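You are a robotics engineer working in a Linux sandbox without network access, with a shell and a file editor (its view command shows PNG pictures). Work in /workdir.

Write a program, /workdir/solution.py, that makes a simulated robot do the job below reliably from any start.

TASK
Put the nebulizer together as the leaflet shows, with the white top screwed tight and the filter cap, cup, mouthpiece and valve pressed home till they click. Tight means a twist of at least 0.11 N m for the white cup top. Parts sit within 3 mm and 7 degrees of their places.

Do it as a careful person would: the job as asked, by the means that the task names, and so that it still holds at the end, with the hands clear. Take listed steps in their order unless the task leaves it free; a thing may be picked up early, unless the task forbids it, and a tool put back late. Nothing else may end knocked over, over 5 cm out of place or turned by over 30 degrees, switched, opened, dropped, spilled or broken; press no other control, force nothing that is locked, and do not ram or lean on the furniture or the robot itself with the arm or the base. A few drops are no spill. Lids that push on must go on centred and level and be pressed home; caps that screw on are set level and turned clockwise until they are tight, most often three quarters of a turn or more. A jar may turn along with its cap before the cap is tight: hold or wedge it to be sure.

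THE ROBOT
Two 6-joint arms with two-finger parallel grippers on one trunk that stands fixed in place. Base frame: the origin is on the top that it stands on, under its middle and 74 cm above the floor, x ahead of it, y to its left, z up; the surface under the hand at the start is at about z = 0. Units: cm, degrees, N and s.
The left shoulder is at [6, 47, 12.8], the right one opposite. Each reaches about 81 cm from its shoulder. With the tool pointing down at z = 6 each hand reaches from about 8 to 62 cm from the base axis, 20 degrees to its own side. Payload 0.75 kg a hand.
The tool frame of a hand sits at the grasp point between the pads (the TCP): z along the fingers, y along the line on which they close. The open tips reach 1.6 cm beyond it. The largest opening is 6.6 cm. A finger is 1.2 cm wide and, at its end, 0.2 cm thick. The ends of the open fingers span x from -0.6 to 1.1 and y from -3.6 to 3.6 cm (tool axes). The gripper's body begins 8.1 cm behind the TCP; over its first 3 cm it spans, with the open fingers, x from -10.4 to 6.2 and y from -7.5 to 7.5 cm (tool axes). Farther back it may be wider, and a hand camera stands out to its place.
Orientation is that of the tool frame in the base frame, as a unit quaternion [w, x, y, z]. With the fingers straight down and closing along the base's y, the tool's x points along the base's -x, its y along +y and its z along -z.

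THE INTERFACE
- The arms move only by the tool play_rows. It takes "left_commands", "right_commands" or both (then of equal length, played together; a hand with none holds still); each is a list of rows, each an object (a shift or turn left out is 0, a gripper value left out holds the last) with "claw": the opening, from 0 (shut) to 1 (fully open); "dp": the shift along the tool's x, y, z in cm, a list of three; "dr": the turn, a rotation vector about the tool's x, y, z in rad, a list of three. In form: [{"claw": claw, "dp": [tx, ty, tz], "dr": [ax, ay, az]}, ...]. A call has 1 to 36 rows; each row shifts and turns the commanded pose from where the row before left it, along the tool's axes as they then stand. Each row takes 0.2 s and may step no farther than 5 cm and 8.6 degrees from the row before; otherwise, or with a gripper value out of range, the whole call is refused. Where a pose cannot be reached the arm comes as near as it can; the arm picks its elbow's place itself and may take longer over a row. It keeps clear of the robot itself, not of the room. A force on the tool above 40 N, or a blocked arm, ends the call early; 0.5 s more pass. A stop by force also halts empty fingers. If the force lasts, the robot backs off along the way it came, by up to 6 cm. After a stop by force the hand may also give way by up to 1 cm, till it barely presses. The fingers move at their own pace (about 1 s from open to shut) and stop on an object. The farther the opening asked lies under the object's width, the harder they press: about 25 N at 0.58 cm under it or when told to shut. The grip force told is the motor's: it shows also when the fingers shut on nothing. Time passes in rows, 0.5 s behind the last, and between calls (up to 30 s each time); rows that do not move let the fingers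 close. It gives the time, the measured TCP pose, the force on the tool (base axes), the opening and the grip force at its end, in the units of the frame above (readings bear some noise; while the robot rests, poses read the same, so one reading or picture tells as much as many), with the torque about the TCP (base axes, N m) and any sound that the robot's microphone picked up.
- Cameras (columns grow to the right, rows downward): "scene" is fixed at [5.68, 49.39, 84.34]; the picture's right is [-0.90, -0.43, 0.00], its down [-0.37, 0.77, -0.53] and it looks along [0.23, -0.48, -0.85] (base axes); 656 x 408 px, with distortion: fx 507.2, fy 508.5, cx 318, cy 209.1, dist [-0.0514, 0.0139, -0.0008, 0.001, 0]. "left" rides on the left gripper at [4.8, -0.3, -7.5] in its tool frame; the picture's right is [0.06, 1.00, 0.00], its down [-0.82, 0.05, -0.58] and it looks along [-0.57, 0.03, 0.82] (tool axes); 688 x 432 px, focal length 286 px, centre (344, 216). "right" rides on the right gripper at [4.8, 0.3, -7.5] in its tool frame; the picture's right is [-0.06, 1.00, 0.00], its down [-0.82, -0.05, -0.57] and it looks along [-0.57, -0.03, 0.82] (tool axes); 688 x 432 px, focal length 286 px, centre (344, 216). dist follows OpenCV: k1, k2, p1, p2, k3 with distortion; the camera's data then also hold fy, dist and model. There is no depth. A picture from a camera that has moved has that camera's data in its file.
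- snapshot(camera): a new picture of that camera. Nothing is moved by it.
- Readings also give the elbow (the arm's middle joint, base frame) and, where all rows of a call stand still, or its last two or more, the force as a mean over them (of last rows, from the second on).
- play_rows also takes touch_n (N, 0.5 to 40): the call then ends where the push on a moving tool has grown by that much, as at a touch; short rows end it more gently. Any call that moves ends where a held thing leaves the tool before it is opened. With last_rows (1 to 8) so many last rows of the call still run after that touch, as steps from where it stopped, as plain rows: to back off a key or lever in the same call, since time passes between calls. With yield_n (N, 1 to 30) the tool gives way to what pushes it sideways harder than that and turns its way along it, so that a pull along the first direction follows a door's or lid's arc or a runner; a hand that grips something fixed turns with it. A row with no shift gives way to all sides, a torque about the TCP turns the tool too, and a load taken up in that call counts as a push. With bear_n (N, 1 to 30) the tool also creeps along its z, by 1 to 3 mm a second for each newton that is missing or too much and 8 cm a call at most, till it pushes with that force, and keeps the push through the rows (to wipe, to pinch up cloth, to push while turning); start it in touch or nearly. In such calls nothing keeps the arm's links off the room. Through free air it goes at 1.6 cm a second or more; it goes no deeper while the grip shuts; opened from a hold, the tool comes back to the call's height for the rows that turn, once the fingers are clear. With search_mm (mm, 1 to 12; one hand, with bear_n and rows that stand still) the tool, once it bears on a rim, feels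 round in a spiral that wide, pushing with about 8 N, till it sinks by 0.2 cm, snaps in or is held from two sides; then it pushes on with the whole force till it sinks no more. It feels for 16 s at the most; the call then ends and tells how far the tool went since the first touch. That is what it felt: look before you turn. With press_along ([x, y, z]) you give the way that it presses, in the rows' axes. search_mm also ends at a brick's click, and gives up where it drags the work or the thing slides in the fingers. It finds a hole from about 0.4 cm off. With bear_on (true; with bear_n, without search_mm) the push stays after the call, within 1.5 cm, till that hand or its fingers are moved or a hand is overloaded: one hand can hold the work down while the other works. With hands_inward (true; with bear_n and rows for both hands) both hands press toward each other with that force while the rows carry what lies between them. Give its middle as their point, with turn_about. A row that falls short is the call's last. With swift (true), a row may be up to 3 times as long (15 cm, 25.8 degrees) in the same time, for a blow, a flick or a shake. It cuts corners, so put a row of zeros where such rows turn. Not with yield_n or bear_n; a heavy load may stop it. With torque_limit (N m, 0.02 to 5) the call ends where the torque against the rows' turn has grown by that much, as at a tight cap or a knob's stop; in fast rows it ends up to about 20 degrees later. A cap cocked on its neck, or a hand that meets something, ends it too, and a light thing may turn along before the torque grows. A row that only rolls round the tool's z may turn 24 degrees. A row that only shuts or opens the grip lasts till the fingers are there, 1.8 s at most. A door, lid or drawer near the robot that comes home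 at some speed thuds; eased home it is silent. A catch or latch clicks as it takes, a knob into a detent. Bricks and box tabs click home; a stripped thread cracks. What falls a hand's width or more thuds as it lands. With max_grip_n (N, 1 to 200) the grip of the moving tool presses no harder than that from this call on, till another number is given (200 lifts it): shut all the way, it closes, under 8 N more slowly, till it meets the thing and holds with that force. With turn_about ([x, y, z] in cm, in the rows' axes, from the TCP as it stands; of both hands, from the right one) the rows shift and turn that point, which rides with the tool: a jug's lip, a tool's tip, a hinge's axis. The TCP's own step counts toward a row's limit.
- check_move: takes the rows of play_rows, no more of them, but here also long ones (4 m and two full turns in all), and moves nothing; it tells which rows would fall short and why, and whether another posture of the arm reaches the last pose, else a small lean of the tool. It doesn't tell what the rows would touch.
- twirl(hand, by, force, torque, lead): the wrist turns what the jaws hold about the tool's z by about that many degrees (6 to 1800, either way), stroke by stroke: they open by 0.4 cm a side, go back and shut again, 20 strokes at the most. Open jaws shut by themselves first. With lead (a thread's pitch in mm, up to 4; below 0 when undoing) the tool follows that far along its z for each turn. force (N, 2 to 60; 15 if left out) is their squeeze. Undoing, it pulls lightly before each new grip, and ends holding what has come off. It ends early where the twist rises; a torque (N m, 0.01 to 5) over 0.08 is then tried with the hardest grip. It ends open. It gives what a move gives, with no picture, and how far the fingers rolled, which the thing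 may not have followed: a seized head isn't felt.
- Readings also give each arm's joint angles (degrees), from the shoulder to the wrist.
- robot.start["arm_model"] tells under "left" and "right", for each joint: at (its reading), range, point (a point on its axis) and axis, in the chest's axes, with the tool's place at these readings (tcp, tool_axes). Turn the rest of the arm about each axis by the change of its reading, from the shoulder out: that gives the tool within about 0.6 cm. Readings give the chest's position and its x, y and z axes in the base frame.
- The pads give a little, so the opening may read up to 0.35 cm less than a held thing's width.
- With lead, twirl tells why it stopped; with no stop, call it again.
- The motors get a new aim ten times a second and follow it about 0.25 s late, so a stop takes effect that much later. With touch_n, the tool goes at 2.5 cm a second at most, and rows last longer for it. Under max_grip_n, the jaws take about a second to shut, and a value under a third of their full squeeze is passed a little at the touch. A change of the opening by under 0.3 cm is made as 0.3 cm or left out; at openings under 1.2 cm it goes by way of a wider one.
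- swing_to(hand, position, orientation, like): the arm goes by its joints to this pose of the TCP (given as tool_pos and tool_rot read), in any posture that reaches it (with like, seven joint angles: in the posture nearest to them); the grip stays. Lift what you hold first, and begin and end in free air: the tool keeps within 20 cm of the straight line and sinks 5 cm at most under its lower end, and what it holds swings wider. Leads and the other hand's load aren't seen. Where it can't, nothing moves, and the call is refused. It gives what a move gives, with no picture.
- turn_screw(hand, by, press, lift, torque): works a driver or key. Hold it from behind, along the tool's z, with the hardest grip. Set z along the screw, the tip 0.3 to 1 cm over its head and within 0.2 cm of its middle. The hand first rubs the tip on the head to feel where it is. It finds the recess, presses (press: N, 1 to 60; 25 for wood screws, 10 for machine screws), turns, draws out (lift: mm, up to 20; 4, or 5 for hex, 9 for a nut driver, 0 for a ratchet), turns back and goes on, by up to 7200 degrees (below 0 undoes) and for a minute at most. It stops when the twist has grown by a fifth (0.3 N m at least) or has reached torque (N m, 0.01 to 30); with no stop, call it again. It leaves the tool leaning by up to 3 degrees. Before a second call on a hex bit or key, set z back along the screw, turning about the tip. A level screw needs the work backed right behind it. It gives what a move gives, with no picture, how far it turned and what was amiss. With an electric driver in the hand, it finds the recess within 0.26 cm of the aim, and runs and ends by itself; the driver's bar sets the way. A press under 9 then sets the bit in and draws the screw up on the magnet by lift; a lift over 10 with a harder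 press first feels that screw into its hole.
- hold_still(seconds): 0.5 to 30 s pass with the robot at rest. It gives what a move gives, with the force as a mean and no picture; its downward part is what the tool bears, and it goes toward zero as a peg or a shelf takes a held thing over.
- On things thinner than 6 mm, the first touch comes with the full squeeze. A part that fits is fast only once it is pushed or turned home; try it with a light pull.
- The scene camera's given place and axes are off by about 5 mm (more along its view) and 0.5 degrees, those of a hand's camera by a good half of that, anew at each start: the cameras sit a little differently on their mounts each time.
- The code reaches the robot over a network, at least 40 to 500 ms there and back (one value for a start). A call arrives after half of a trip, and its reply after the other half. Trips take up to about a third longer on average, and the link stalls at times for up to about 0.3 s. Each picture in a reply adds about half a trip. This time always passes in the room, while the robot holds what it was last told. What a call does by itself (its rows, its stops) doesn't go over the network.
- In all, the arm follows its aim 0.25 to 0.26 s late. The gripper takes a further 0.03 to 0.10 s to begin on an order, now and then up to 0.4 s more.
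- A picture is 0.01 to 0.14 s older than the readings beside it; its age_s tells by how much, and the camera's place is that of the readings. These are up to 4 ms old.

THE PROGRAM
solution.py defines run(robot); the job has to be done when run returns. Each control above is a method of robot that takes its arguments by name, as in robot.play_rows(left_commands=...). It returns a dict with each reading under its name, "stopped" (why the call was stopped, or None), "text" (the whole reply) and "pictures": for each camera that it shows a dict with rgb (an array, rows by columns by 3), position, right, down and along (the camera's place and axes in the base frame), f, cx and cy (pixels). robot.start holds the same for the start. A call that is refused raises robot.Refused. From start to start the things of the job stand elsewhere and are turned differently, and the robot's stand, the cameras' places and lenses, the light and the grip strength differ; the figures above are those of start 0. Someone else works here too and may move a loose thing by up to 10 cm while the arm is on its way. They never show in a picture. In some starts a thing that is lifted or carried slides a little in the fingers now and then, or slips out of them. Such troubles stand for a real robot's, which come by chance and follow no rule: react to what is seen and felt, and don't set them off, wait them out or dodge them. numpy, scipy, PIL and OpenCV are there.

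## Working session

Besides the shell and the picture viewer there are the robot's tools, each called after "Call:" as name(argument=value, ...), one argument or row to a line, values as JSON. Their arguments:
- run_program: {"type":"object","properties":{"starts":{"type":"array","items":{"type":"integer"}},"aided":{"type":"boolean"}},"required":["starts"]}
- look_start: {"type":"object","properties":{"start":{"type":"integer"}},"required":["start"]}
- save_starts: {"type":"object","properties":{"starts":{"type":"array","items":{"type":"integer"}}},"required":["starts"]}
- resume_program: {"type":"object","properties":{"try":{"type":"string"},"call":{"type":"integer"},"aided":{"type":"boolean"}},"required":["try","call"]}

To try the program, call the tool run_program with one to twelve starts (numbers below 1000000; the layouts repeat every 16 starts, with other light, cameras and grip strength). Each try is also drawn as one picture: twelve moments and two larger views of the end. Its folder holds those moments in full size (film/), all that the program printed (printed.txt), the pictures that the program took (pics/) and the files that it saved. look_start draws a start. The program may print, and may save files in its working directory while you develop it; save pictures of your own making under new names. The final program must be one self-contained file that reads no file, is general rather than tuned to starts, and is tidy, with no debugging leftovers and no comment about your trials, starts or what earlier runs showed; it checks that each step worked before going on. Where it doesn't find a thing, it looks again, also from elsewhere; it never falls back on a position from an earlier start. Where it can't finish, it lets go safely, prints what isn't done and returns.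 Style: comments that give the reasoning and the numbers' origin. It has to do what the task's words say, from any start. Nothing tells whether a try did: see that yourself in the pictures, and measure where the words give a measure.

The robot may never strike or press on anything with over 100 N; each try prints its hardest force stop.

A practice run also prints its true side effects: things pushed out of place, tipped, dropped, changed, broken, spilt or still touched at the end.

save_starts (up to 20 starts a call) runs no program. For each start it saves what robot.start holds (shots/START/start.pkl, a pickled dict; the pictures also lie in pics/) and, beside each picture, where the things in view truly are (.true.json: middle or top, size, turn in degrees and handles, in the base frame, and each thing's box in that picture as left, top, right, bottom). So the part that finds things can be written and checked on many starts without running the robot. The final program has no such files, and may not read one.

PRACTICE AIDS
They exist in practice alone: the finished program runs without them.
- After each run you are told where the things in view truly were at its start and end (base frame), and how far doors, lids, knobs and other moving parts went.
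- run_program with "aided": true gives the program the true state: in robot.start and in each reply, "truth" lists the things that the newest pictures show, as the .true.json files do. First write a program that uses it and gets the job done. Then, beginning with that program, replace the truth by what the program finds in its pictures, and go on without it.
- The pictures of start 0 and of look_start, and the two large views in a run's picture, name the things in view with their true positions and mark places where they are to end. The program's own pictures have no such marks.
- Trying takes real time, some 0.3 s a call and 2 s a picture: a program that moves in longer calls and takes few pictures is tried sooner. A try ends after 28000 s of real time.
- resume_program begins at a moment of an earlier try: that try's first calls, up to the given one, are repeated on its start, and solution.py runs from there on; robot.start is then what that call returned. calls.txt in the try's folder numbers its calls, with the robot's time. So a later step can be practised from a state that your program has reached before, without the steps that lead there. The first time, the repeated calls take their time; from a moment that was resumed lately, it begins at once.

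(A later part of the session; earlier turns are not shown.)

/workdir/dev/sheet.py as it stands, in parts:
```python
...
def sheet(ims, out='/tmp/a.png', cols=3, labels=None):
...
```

```bash
cd /workdir && cat dev/base.py dev/lib.py dev/sheet.py dev/t1.py dev/ba.py; cat runs/004_start3/printed.txt | tail -30; ls runs/004_start3 runs/003_start3/pics
```

```text
import numpy as np, pickle, time, cv2
from scipy.spatial.transform import Rotation as Rot
np.set_printoptions(precision=2, suppress=True, linewidth=200)
DOWN = np.diag([-1.0, 1.0, -1.0])
def rz(d): return Rot.from_euler('z', d, degrees=True).as_matrix()
def ry(d): return Rot.from_euler('y', d, degrees=True).as_matrix()
def rx(d): return Rot.from_euler('x', d, degrees=True).as_matrix()
def qm(q): return Rot.from_quat([q[1], q[2], q[3], q[0]]).as_matrix()
def rv(R): return Rot.from_matrix(R).as_rotvec()
def vr(v): return Rot.from_rotvec(v).as_matrix()
LOG = []
class Arm:
    def __init__(s, robot, side):
        s.robot, s.side = robot, side
        s.take(robot.start)
        s.cp, s.cR = s.p.copy(), s.R.copy()
    def take(s, r):
        s.r = r
        s.p = np.array(r[s.side + '_tool_pos'], float); s.R = qm(r[s.side + '_tool_rot'])
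    def play(s, rows, tag='', **kw):
        r = s.robot.play_rows(**{s.side + '_commands': rows}, **kw)
        for row in rows:
            s.cp = s.cp + s.cR @ np.array(row.get('dp', [0, 0, 0])); s.cR = s.cR @ vr(row.get('dr', [0, 0, 0]))
        s.take(r); s.show(tag)
        return r
    def show(s, tag=''):
        r = s.r
        extra = [l for l in r['text'].split('\n') if not l.startswith(('left_', 'right_', 'chest', 'clock'))]
        print(tag, s.side[0], 't', r['clock'], 'p', s.p, 'err', s.p - s.cp, np.degrees(rv(s.R @ s.cR.T)), 'F', r[s.side + '_force'], 'T', r[s.side + '_torque'], 'w', r[s.side + '_width'], r[s.side + '_gripper_force'], r['stopped'], list(r.get('pictures', {})), extra)
    def go(s, p=None, R=None, claw=None, step=3.0, turn=8.0, tag='', **kw):
        p = s.cp if p is None else np.array(p, float); R = s.cR if R is None else R
        d = p - s.cp; w = rv(s.cR.T @ R)
        n = int(max(1, np.ceil(np.linalg.norm(d) / step), np.ceil(np.degrees(np.linalg.norm(w)) / turn)))
        rows = []; Rc = s.cR.copy()
        for i in range(n):
            row = {'dp': (Rc.T @ d / n).tolist(), 'dr': (w / n).tolist()}
            if claw is not None: row['claw'] = claw
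            rows.append(row); Rc = Rc @ vr(w / n)
        for i in range(0, n, 36): r = s.play(rows[i:i + 36], tag, **kw)
        return r
    def snap(s, tag='', cam=None):
        r = s.robot.snapshot(camera=cam or s.side)

        return r
def dump(): pickle.dump(LOG, open('log.pkl', 'wb'))
UP, OFF, FORE, HAND = 30.585, 11.227, 30.0, 20.0
def fk(side, q):
    s = -1 if side == 'left' else 1
    sh = np.array([6, -47.0 * s, 12.8]); R1 = rz(s * q[0])
    el = sh + R1 @ ry(q[1] + OFF) @ [0, 0, UP]
    R3 = R1 @ ry(q[1] + q[2] - 90); w = el + R3[:, 0] * FORE
    R4 = R3 @ rx(s * q[3]); R = R4 @ ry(q[4]) @ rx(s * q[5]) @ ry(90); p = w + R[:, 2] * HAND
    ax = np.array([[0, 0, s], R1[:, 1], R1[:, 1], s * R3[:, 0], R4[:, 1], s * R[:, 2]])
    J = np.c_[np.cross(ax, p - np.array([sh, sh, el, w, w, w])), ax].T
    return p, R, J
def ik(side, p, R):
    s = -1 if side == 'left' else 1
    w = p - R[:, 2] * HAND - [6, -47.0 * s, 12.8]; d = np.linalg.norm(w)
    if d > UP + FORE - 0.3: return None
    az = np.degrees(np.arctan2(w[1], w[0])); lean = np.degrees(np.arctan2(np.hypot(w[0], w[1]), w[2]))
    a = np.degrees(np.arccos((UP**2 + d * d - FORE**2) / (2 * UP * d))); b = np.degrees(np.arccos((FORE**2 + d * d - UP**2) / (2 * FORE * d)))
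    q2 = lean - a - OFF; q3 = lean + b - q2
    e = Rot.from_matrix((rz(az) @ ry(q2 + q3 - 90)).T @ R @ ry(-90)).as_euler('XYX', degrees=True)
    return np.array([s * az, q2, q3, s * e[0], e[1], s * e[2]])
class Rec:
    def __init__(s, robot):
        s.robot = robot; s.start = robot.start; s.Refused = robot.Refused; LOG.append(('start', {}, robot.start, '')); s.tag = ''
    def __getattr__(s, n):
        def f(**kw):
            r = getattr(s.robot, n)(**kw); LOG.append((n, kw, r, s.tag)); return r
        return f
import sys, glob, pickle, os
sys.path.insert(0,'/workdir/dev')
from sheet import *
for f in sorted(glob.glob('/workdir/src/[0-8]*.py')): exec(compile(open(f).read(),f,'exec'))
np.set_printoptions(precision=2, suppress=True, linewidth=200)
NAMES={'nebulizer compressor':'compressor','air filter':'filter','green baffle':'baffle','blue filter cap':'cap','nebulizer cup':'cup','white cup top':'top','clear mouthpiece':'mouthpiece','orange valve':'valve','gray peg tray':'trayR','small gray tray':'trayL'}
def builder(n): return globals()[n.rstrip('LR')+'_shape']
def true_pose(t):
    n=NAMES[t['name']]; P=shift(*t['centre'][:2],t['foot_top_z'][0])@turn('z',t['yaw'])
    if n=='mouthpiece': P=P@shift(0,1.45,0)
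    return P
def campose(p):
    T=np.eye(4); T[:3,:3]=Rotation.from_matrix(np.array([p['right'],p['down'],p['along']]).T).as_matrix(); T[:3,3]=p['position']; return T
def darkmask(v):
    d=(cv2.GaussianBlur(v.rgb,(0,0),1).max(2)<0.42*np.percentile(v.rgb[:150].max(2),60)).astype(np.uint8)
    d[:135]=0
    n,lab,st,_=cv2.connectedComponentsWithStats(cv2.morphologyEx(d,cv2.MORPH_OPEN,np.ones((5,5))))
    m=np.isin(lab,[i for i in range(1,n) if st[i,4]>5000]).astype(np.uint8)
    v.free[cv2.dilate(m,np.ones((13,13)))>0]=0
def draw(v,bodies,hiding=(),zoom=2,box=None):
    im=cv2.resize(v.rgb,None,fx=zoom,fy=zoom,interpolation=cv2.INTER_CUBIC)
    for b in bodies:
        _,px,out,_,looks=v.edges_of(b,[*bodies,*hiding]); d,w=v.match(px,out,looks,2)
        for p,dd,ww in zip(px,d,w):
            c=(0,255,0) if ww>0 and abs(dd)<0.6 else (255,255,0) if ww>0 and abs(dd)<1.2 else (255,0,0)
            cv2.circle(im,tuple(np.round((p+0.5)*zoom-0.5).astype(int).tolist()),1,c,-1)
    if box: im=im[int(box[1]*zoom):int(box[3]*zoom),int(box[0]*zoom):int(box[2]*zoom)]
    return im
def coarse(v,bodies,rng=24):
    E=[v.edges_of(b,bodies) for b in bodies]; px=np.concatenate([e[1] for e in E])[::2]; out=np.concatenate([e[2] for e in E])[::2]; lk=np.concatenate([e[4] for e in E])[::2]
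    ch=cv2.GaussianBlur(v.channels,(0,0),2.5); g=np.stack(np.meshgrid(np.arange(-rng,rng+1,2),np.arange(-rng,rng+1,2)),-1).reshape(-1,2)
    P=px[:,None]+g; r=np.arange(len(px))
    f=(sample(ch,P-2*out[:,None])-sample(ch,P+2*out[:,None]))[r,:,lk[:,0]]*lk[:,1:]*sample(v.free,P)
    d=g[np.tanh(f/20).sum(0).argmax()]
    v.pose=v.pose@turn('y',-np.degrees(d[0]/v.focal)*0.9)@turn('x',np.degrees(d[1]/v.focal)*0.9)
import sys, glob, numpy as np, cv2
def sheet(ims, out='/tmp/a.png', cols=3, labels=None):
    h=max(i.shape[0] for i in ims); w=max(i.shape[1] for i in ims)
    rows=(len(ims)+cols-1)//cols
    W=np.zeros((rows*h,cols*w,3),np.uint8)
    for k,i in enumerate(ims):
        y,x=(k//cols)*h,(k%cols)*w
        W[y:y+i.shape[0],x:x+i.shape[1]]=i
        if labels: cv2.putText(W,str(labels[k]),(x+3,y+14),0,0.5,(255,0,255),1)
    cv2.imwrite(out,W[:,:,::-1])
def plot(x,ys,title='',size=(260,220),line=False):
    im=np.full((size[1],size[0],3),255,np.uint8); x=np.asarray(x,float); ys=np.atleast_2d(np.asarray(ys,float))
    x0,x1,y0,y1=np.nanmin(x),np.nanmax(x)+1e-9,np.nanmin(ys),np.nanmax(ys)+1e-9
    f=lambda a,b:(int(10+(a-x0)/(x1-x0)*(size[0]-20)),int(size[1]-18-(b-y0)/(y1-y0)*(size[1]-40)))
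    cv2.line(im,f(x0,0),f(x1,0),(200,200,200)); cv2.line(im,f(0,y0),f(0,y1),(200,200,200))
    for y,c in zip(ys,[(220,0,0),(0,150,0),(0,0,220),(0,0,0)]):
        pts=[f(a,b) for a,b in zip(x,y) if np.isfinite(b)]
        for p in pts: cv2.circle(im,p,2,c,-1)
        if line: cv2.polylines(im,[np.array(pts)],False,c)
    cv2.putText(im,title,(2,12),0,0.42,(0,0,0)); cv2.putText(im,f'x {x0:.2f}..{x1:.2f} y {y0:.2f}..{y1:.2f}',(2,size[1]-4),0,0.42,(0,0,0))
    return im
if __name__=='__main__':
    d=sys.argv[1]; fs=[]
    for a in sys.argv[2:]: fs+=sorted(glob.glob(f'{d}/pics/{a}*.png'))
    sheet([cv2.imread(f)[:,:,::-1] for f in fs],cols=2 if len(fs)<=4 else 3,labels=[f.split('/')[-1] for f in fs])
from lib import *
import time
class Fake:
    def __init__(s,start): s.start=start
    def snapshot(s,camera): return s.r
SH={n:builder(n)() for n in NAMES.values()}
for st in range(16):
    rb=Fake(pickle.load(open(f'shots/{st}/start.pkl','rb'))); A=[Arm(rb,s) for s in ('left','right')]; W=World(rb,A,SH)
    print(st,[(round(W.find_mount(a,rb.start['pictures'][a.side]),2),a.errors[15:21]) for a in A],round(A[0].crank,2),A[1].mount[:3,3],abs(A[0].joints-np.delete(rb.start['left_joint angles'],2)).max().round(2))
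for st in (3,4,8,11):
    L=pickle.load(open(f'runs/004_start{st}/log.pkl','rb')); rb=Fake(L[0][2]); A={s:Arm(rb,s) for s in ('left','right')}; W=World(rb,list(A.values()),SH)
    for a in A.values(): W.find_mount(a,rb.start['pictures'][a.side])
    stats={}; t0=time.time()
    for i,(n,kw,r,tag) in enumerate(L):
        if n=='play_rows':
            for a in A.values(): a.read(r)
        if n!='snapshot' or tag[:3] in ('jog','fin'): continue
        rb.r=r; a=A[kw['camera']]; v=W.view(a); s=-a.mirror
        tr='trayL' if s>0 else 'trayR'
        if tr not in W.things:
            print(st,tr,W.search(a,v,tr,[turn('z',y) for y in range(0,90,10)],(15,min(8*s,42*s)),(45,max(8*s,42*s)),.9,4,.7),time.time()-t0)
        if 'compressor' not in W.things: print(st,'comp',W.search(a,v,'compressor',[turn('z',y) for y in range(0,360,10)],(15,-16),(47,16),.8,4,.6,count=8),time.time()-t0)
        if tag=='roll':
            for n in (('cap','filter','cup') if s>0 else ('valve','baffle','top','mouthpiece')):
                if n not in W.things: c=W.things[tr].pose[:2,3]; print('  ',n,round(W.search(a,v,n,[shift(0,0,.4)@turn('z',-90)],c-8,c+8,.15,1.5,.5),2),end='')
        for n in list(W.things):
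            sh=W.observe(a,v,n)
            if sh is not None: stats.setdefault(n,[]).append((sh,W.chi))
    print()
    for t in r['truth']:
        n=NAMES.get(t['name'])
        if n in W.things: x=np.array(stats[n]); print('  ',n,step_between(true_pose(t),W.things[n].pose),np.percentile(x[:,0],[0,10,50]),np.percentile(x[:,1],[50,90,100]))
from lib import *
import inspect
def adjust(frames, poses, free, reaches, fixed=(), body_sig=None, cam_sig=(1,1,1,4,4,4), verbose=True):
    """frames: list of (view, [keys]); poses: key->(name, pose). free: names whose dims are fitted"""
    base=lambda n:n.rstrip('LR')
    names=sorted({base(n) for n,_ in poses.values()})
    dims={n:{k:p.default for k,p in inspect.signature(builder(n)).parameters.items() if isinstance(p.default,float)} for n in names}
    d0={n:dict(d) for n,d in dims.items()}
    di={}
    for n in free:
        for k in dims[n]:
            if (n,k) not in fixed: di[n,k]=len(di)
    B={k:Body(None,p.copy()) for k,(n,p) in poses.items()}; bi={k:len(di)+6*i for i,k in enumerate(B)}; N=len(di)+6*len(B)
    sig=lambda k: np.array(body_sig(k) if body_sig else [.04,.04,.03,.01,.01,.3])
    for reach in reaches:
        S={n:builder(n)(**dims[n]) for n in names}
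        dS={nk:[builder(nk[0])(**{**dims[nk[0]],nk[1]:dims[nk[0]][nk[1]]+e}) for e in (1e-5,-1e-5)] for nk in di}
        for k in B: B[k].shape=S[base(poses[k][0])]
        H=np.zeros((N,N)); g=np.zeros(N); keep=[]; res={}
        for nk,i in di.items(): H[i,i]=1/.1**2; g[i]=(d0[nk[0]][nk[1]]-dims[nk[0]][nk[1]])/.1**2
        for k,i in bi.items(): H[range(i,i+6),range(i,i+6)]=1/sig(k)**2; g[i:i+6]=step_between(B[k].pose,poses[k][1])/sig(k)**2
        for v,keys in frames:
            bs=[B[k] for k in keys]; Js=[];Cs=[];ds=[];ws=[]
            for k in keys:
                b=B[k]; n=base(poses[k][0]); P,px,out,gain,looks=v.edges_of(b,bs); idx=v.index
                if len(P)<5: continue
                d,w=v.match(px,out,looks,reach); res.setdefault(n,[]).append(np.where(w>0,d,9)); J=np.zeros((len(P),N)); eye=carry(inverse(b.pose),v.pose[:3,3]); P0=b.shape.outline(eye)[0]
                for nk,i in di.items():
                    if nk[0]!=n: continue
                    for sh,e in zip(dS[nk],(1e-5,-1e-5)):
                        P1=sh.outline(eye)[0]
                        if P1.shape==P0.shape and abs(P1-P0).max()<1e-2: J[:,i]=np.sum(gain*((P1-P0)[idx]@b.pose[:3,:3].T),1)/e; break
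                J[:,bi[k]:bi[k]+6]=np.c_[gain,np.radians(np.cross(P-b.pose[:3,3],gain))]
                dist=np.linalg.norm(P-v.pose[:3,3],axis=1)
                Js.append(J); Cs.append(-np.c_[gain,np.radians(np.cross(P-v.pose[:3,3],gain))]); ds.append(d); ws.append(0.3*w/(1+(d/max(.5,reach/3))**2)*np.clip(17/dist,0,1)**3)
            if not Js: keep.append(None); continue
            J,C,d,w=map(np.concatenate,(Js,Cs,ds,ws))
            A=np.linalg.inv((C.T*w)@C+np.diag(1/np.array(cam_sig)**2)); X=(C.T*w)@J; c=(C.T*w)@d
            H+=(J.T*w)@J-X.T@A@X; g+=(J.T*w)@d-X.T@A@c; keep.append((A,X,c))
        x=np.linalg.solve(H,g)
        for (v,_),kp in zip(frames,keep):
            if kp: v.pose=nudged(v.pose,kp[0]@(kp[2]-kp[1]@x))
        for nk,i in di.items(): dims[nk[0]][nk[1]]+=x[i]
        for k,i in bi.items(): B[k].pose=nudged(B[k].pose,x[i:i+6])
    if verbose:
        print({n:round(float(np.mean(abs(np.concatenate(r))<.6)),2) for n,r in res.items()})
        for n in free: print(n,', '.join(f'{k}={x:.3f}' for k,x in dims[n].items()))
    return B,dims
runs/003_start3/pics:
000_left.json
000_left.png
000_right.json
000_right.png
000_scene.json
000_scene.png
004_left.json
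004_left.png
052_left.json
052_left.png
055_left.json
055_left.png
057_left.json
057_left.png
059_left.json
059_left.png
062_left.json
062_left.png
065_left.json
065_left.png
068_left.json
068_left.png
070_left.json
070_left.png
072_left.json
072_left.png
075_left.json
075_left.png
077_left.json
077_left.png
079_left.json
079_left.png
082_left.json
082_left.png
084_left.json
084_left.png
088_left.json
088_left.png
090_left.json
090_left.png
093_left.json
093_left.png
095_left.json
095_left.png
098_left.json
098_left.png
102_right.json
102_right.png
104_right.json
104_right.png
106_right.json
106_right.png
109_right.json
109_right.png
111_right.json
111_right.png
113_right.json
113_right.png
116_right.json
116_right.png
118_right.json
118_right.png
120_right.json
120_right.png
123_right.json
123_right.png
125_right.json
125_right.png
127_right.json
127_right.png

runs/004_start3:
calls.txt
film
film.png
log.pkl
pics
printed.txt
solution.py
```

View /workdir/start0/pics/000_scene.png

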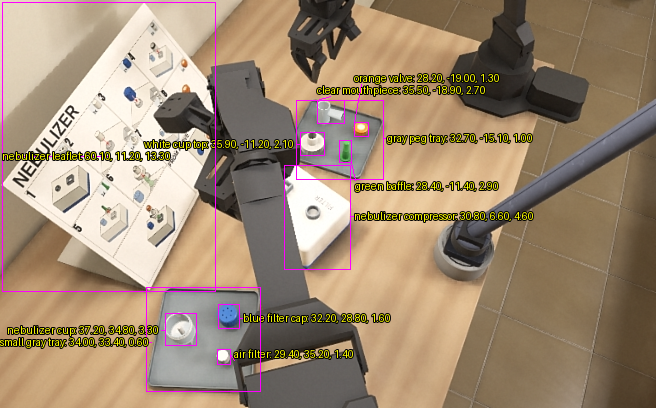

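```bash
cd /workdir && python3 dev/sheet.py runs/003_start3 102 104 106 109 111 113 116 118 120 123 125 127 && cp /tmp/a.png /tmp/b.png && python3 dev/sheet.py runs/003_start3 052 055 057 059 062 065 068 070 072 075 077 079
```

```text
(no output)
```

View /tmp/b.png

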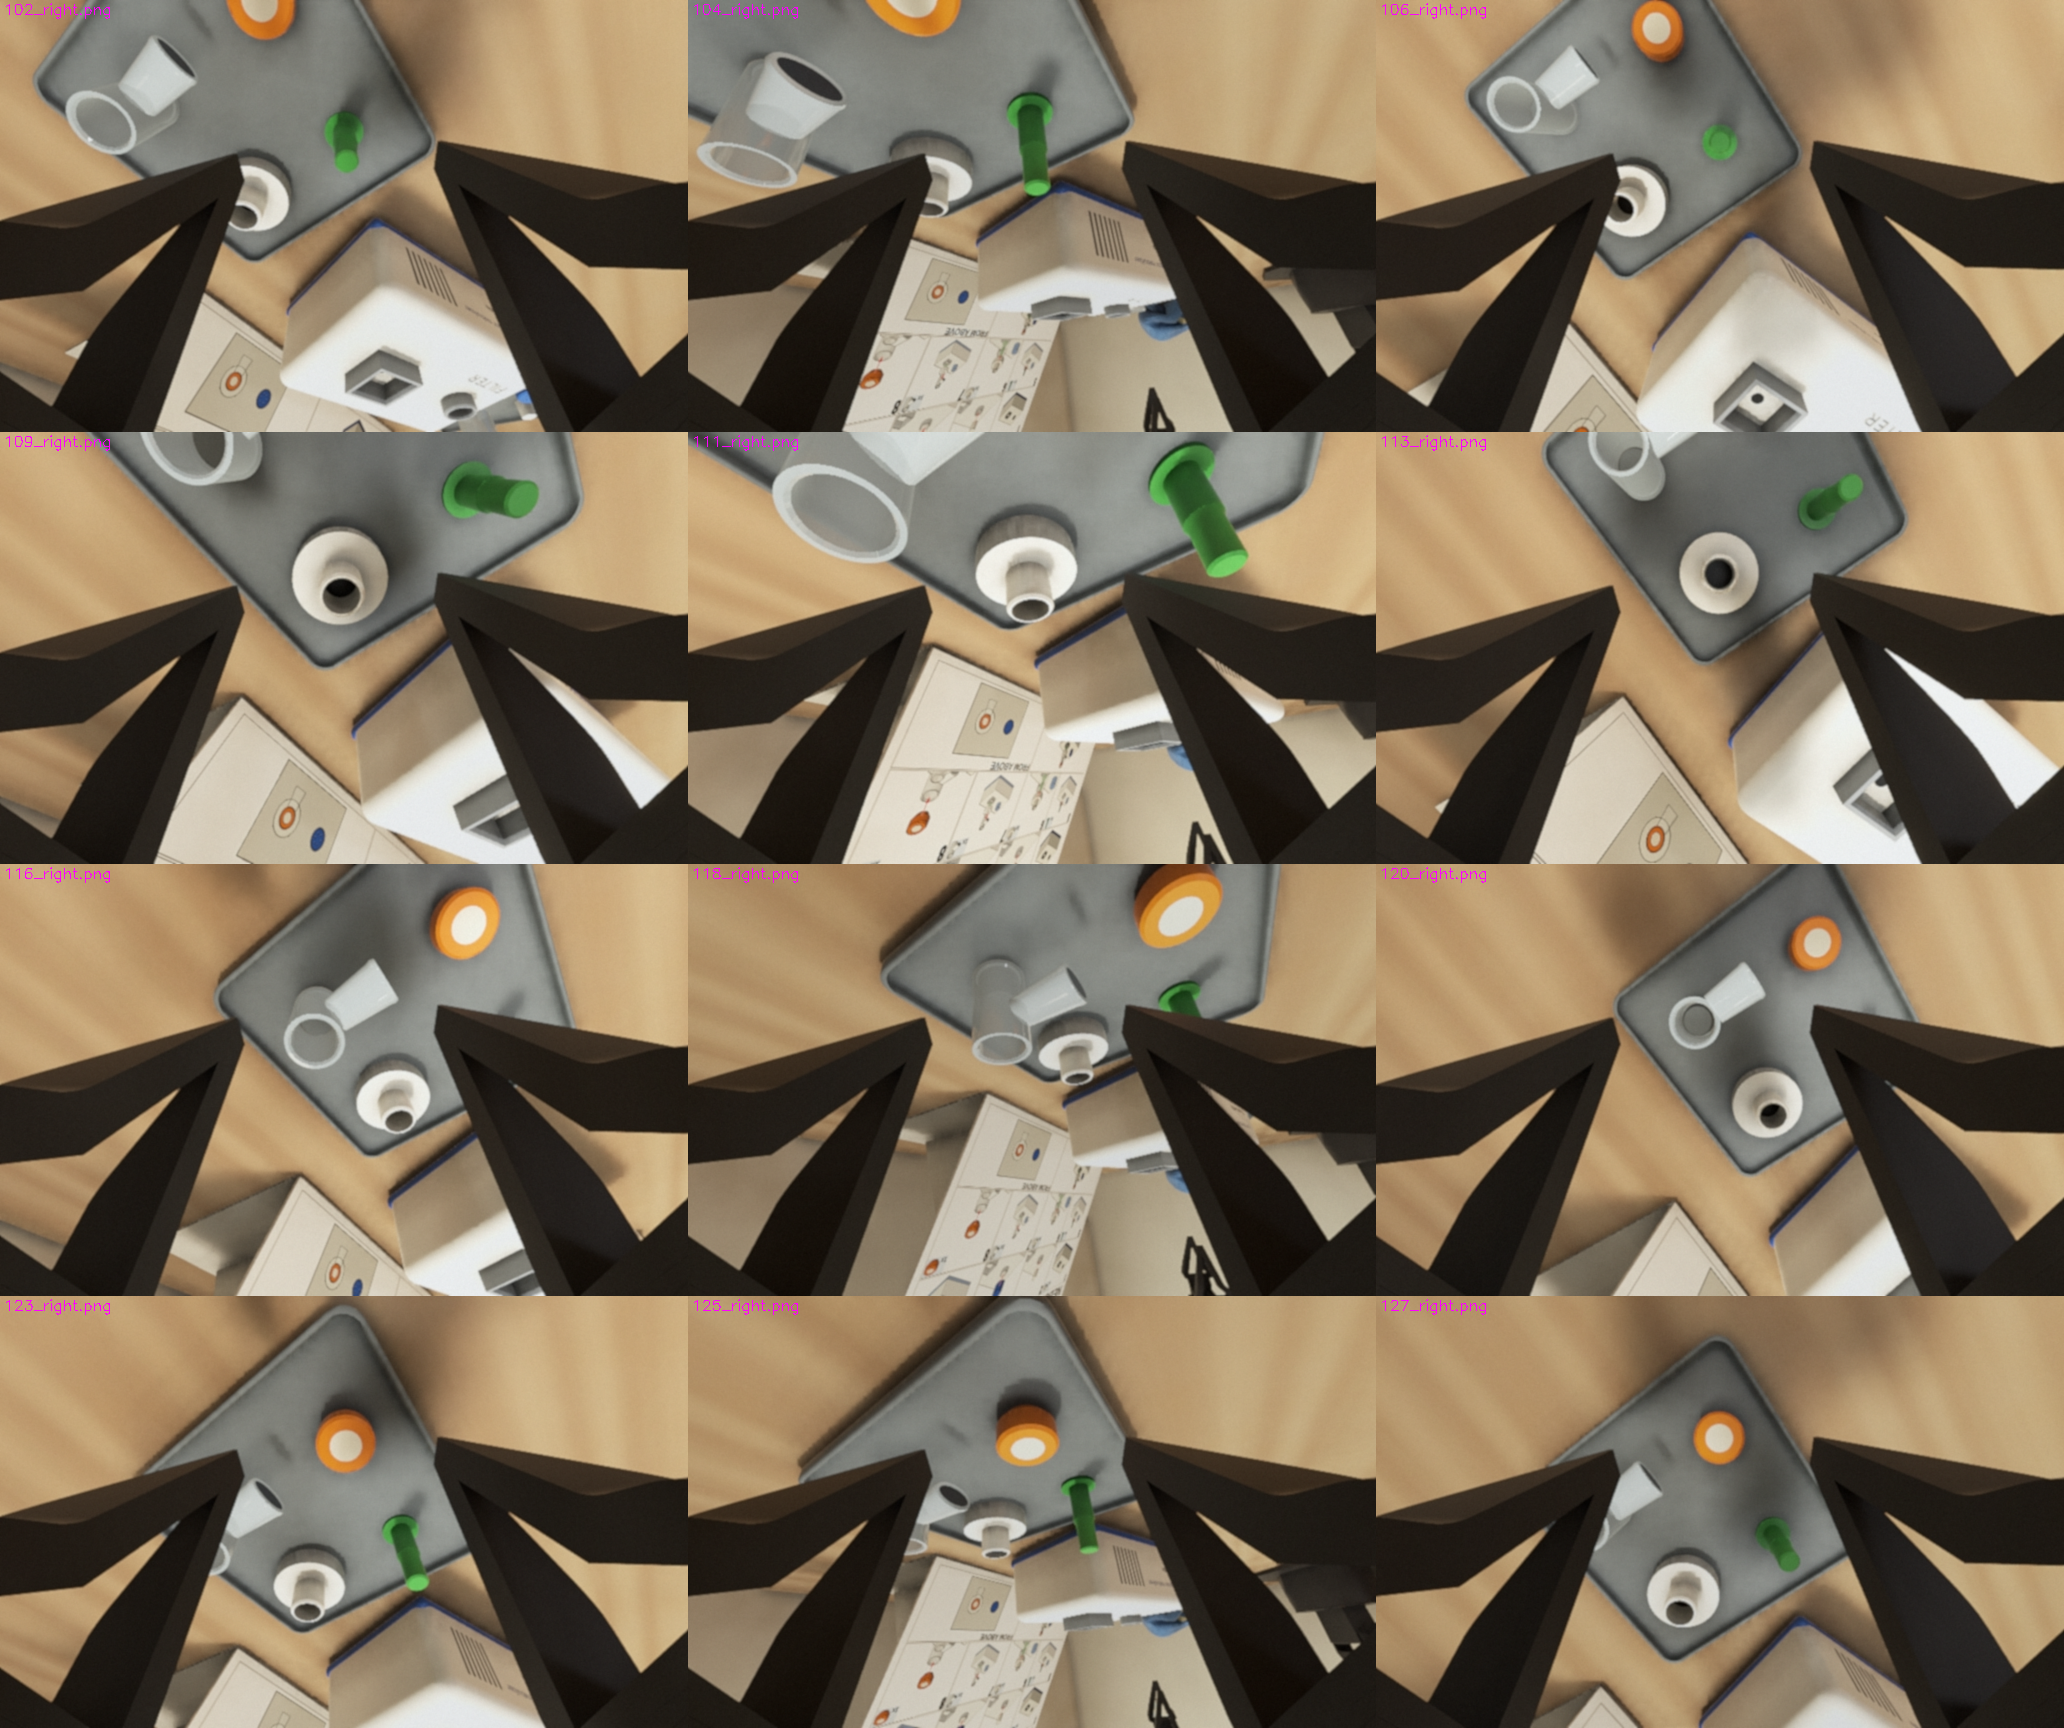

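View /tmp/a.png

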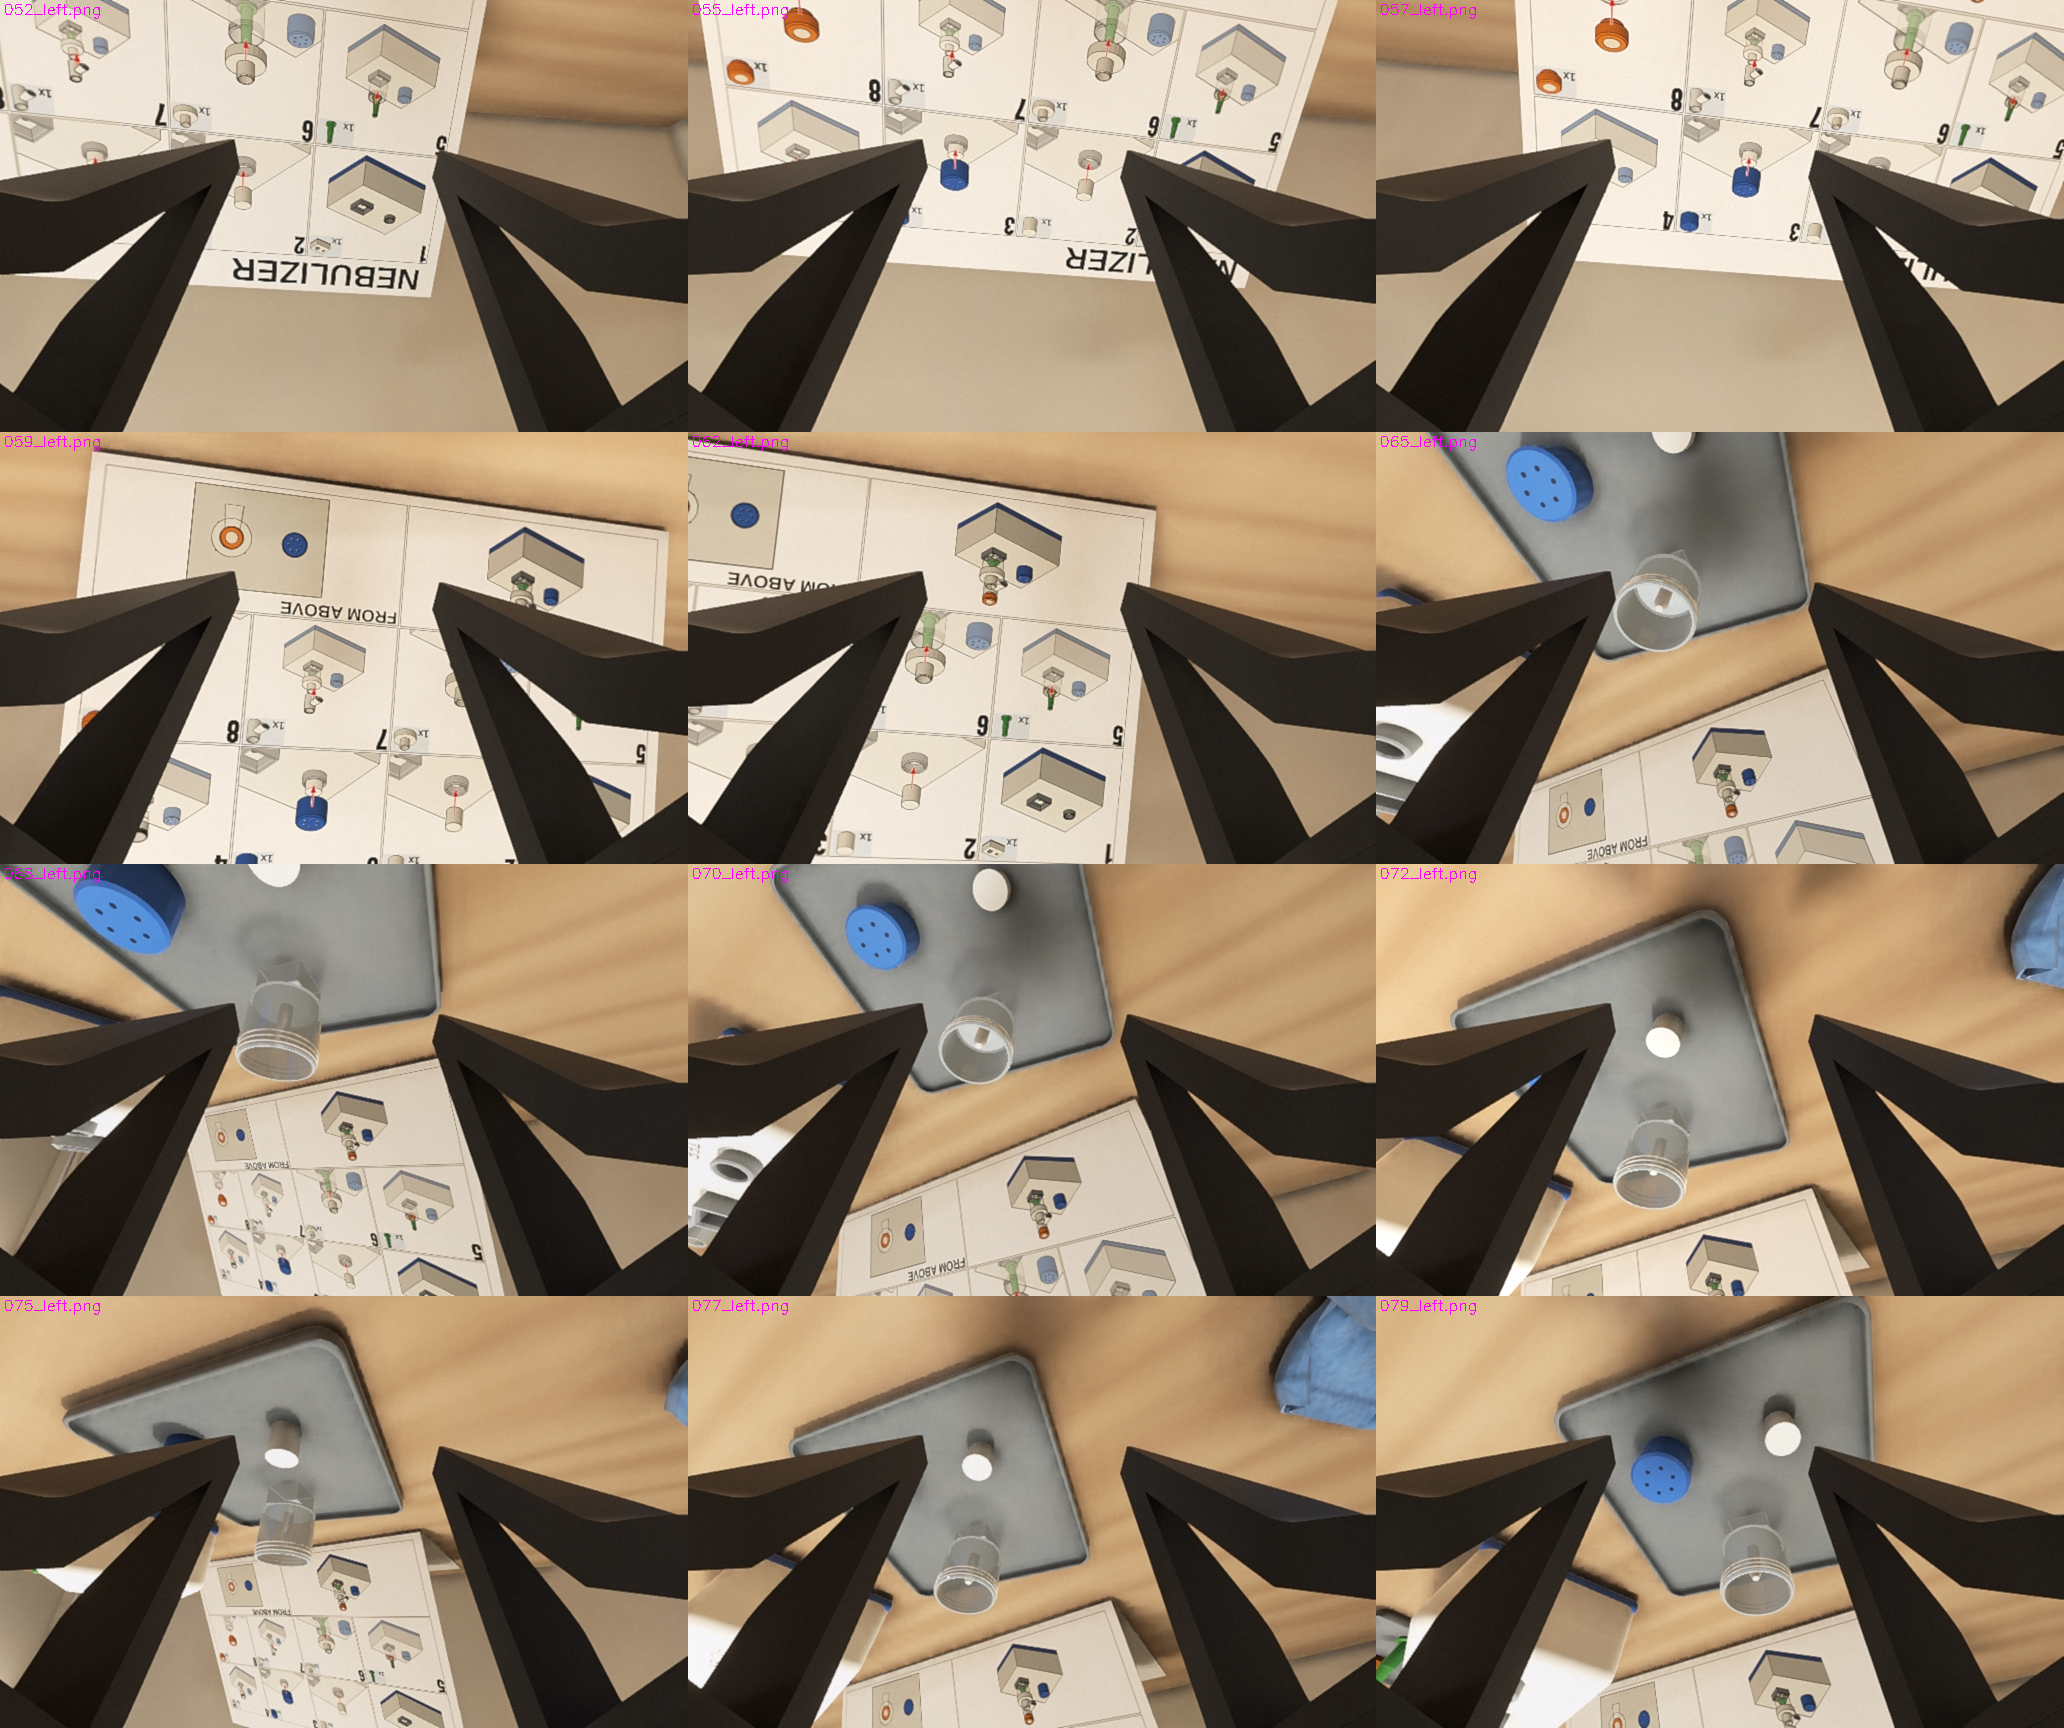

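```bash
cd /workdir && cat dev/f2.py && cat > /tmp/z.py <<'E'
import sys; sys.path.insert(0,'/workdir/dev')
from sheet import *
def crop(f,x,y,w=150,z=4,gain=1):
    im=cv2.imread(f'/workdir/runs/003_start3/pics/{f}.png')[:,:,::-1]
    c=im[max(y-w//2,0):y+w//2,max(x-w//2,0):x+w//2].astype(float)
    c=np.clip((c-125)*gain+125,0,255).astype(np.uint8)
    return cv2.resize(c,None,fx=z,fy=z,interpolation=cv2.INTER_CUBIC)
sheet([crop('104_right',85,115),crop('118_right',340,150),crop('120_right',340,145),crop('068_left',282,155,gain=2.5),crop('075_left',288,225,gain=2.5),crop('070_left',290,175,gain=2.5)])
E
python3 /tmp/z.py
```

```text
from ba import *
P=pickle.load(open('/tmp/poses.pkl','rb')); frames=[]; poses={}; ids=[]
for st in (3,4,8,11):
    L=pickle.load(open(f'runs/004_start{st}/log.pkl','rb'))
    for i,(n,kw,r,tag) in enumerate(L):
        if n!='snapshot' or tag[:3] in('jog','fin'): continue
        v=View(r['pictures'][kw['camera']],P[st,i]); darkmask(v); keys=[]
        for t in r['truth']:
            if t['name'] in NAMES:
                k=(st,NAMES[t['name']],tuple(t['centre'])); poses[k]=(NAMES[t['name']],true_pose(t)); keys.append(k)
        frames.append((v,keys)); ids.append((st,i))
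B,dims=adjust(frames,poses,['compressor','tray','filter','cap','cup','baffle','top','mouthpiece','valve'],(6,5,4,3,3,2,2,2,2,2))
for k,(v,_) in zip(ids,frames): P[k]=v.pose
pickle.dump((P,{k:b.pose for k,b in B.items()},dims),open('dev/poses2.pkl','wb'))
acc=0;cnt=0
g=np.stack(np.meshgrid(np.arange(-9,9,.0125),np.arange(7,-7,-.0125)),-1); g=np.dstack([g,np.full(g.shape[:2],dims['compressor']['deck'])])
for v,keys in frames:
    k=[k for k in keys if k[1]=='compressor']
    if not k or np.linalg.norm(carry(B[k[0]].pose,[-4.5,-3,8])-v.pose[:3,3])>17: continue
    px=v.project(carry(B[k[0]].pose,g)); m=sample(v.free,px)[...,None]; acc=acc+sample(v.rgb,px)*m; cnt=cnt+m
sheet([(acc/(cnt+1e-6)).astype(np.uint8)[380:940]],cols=1)
```

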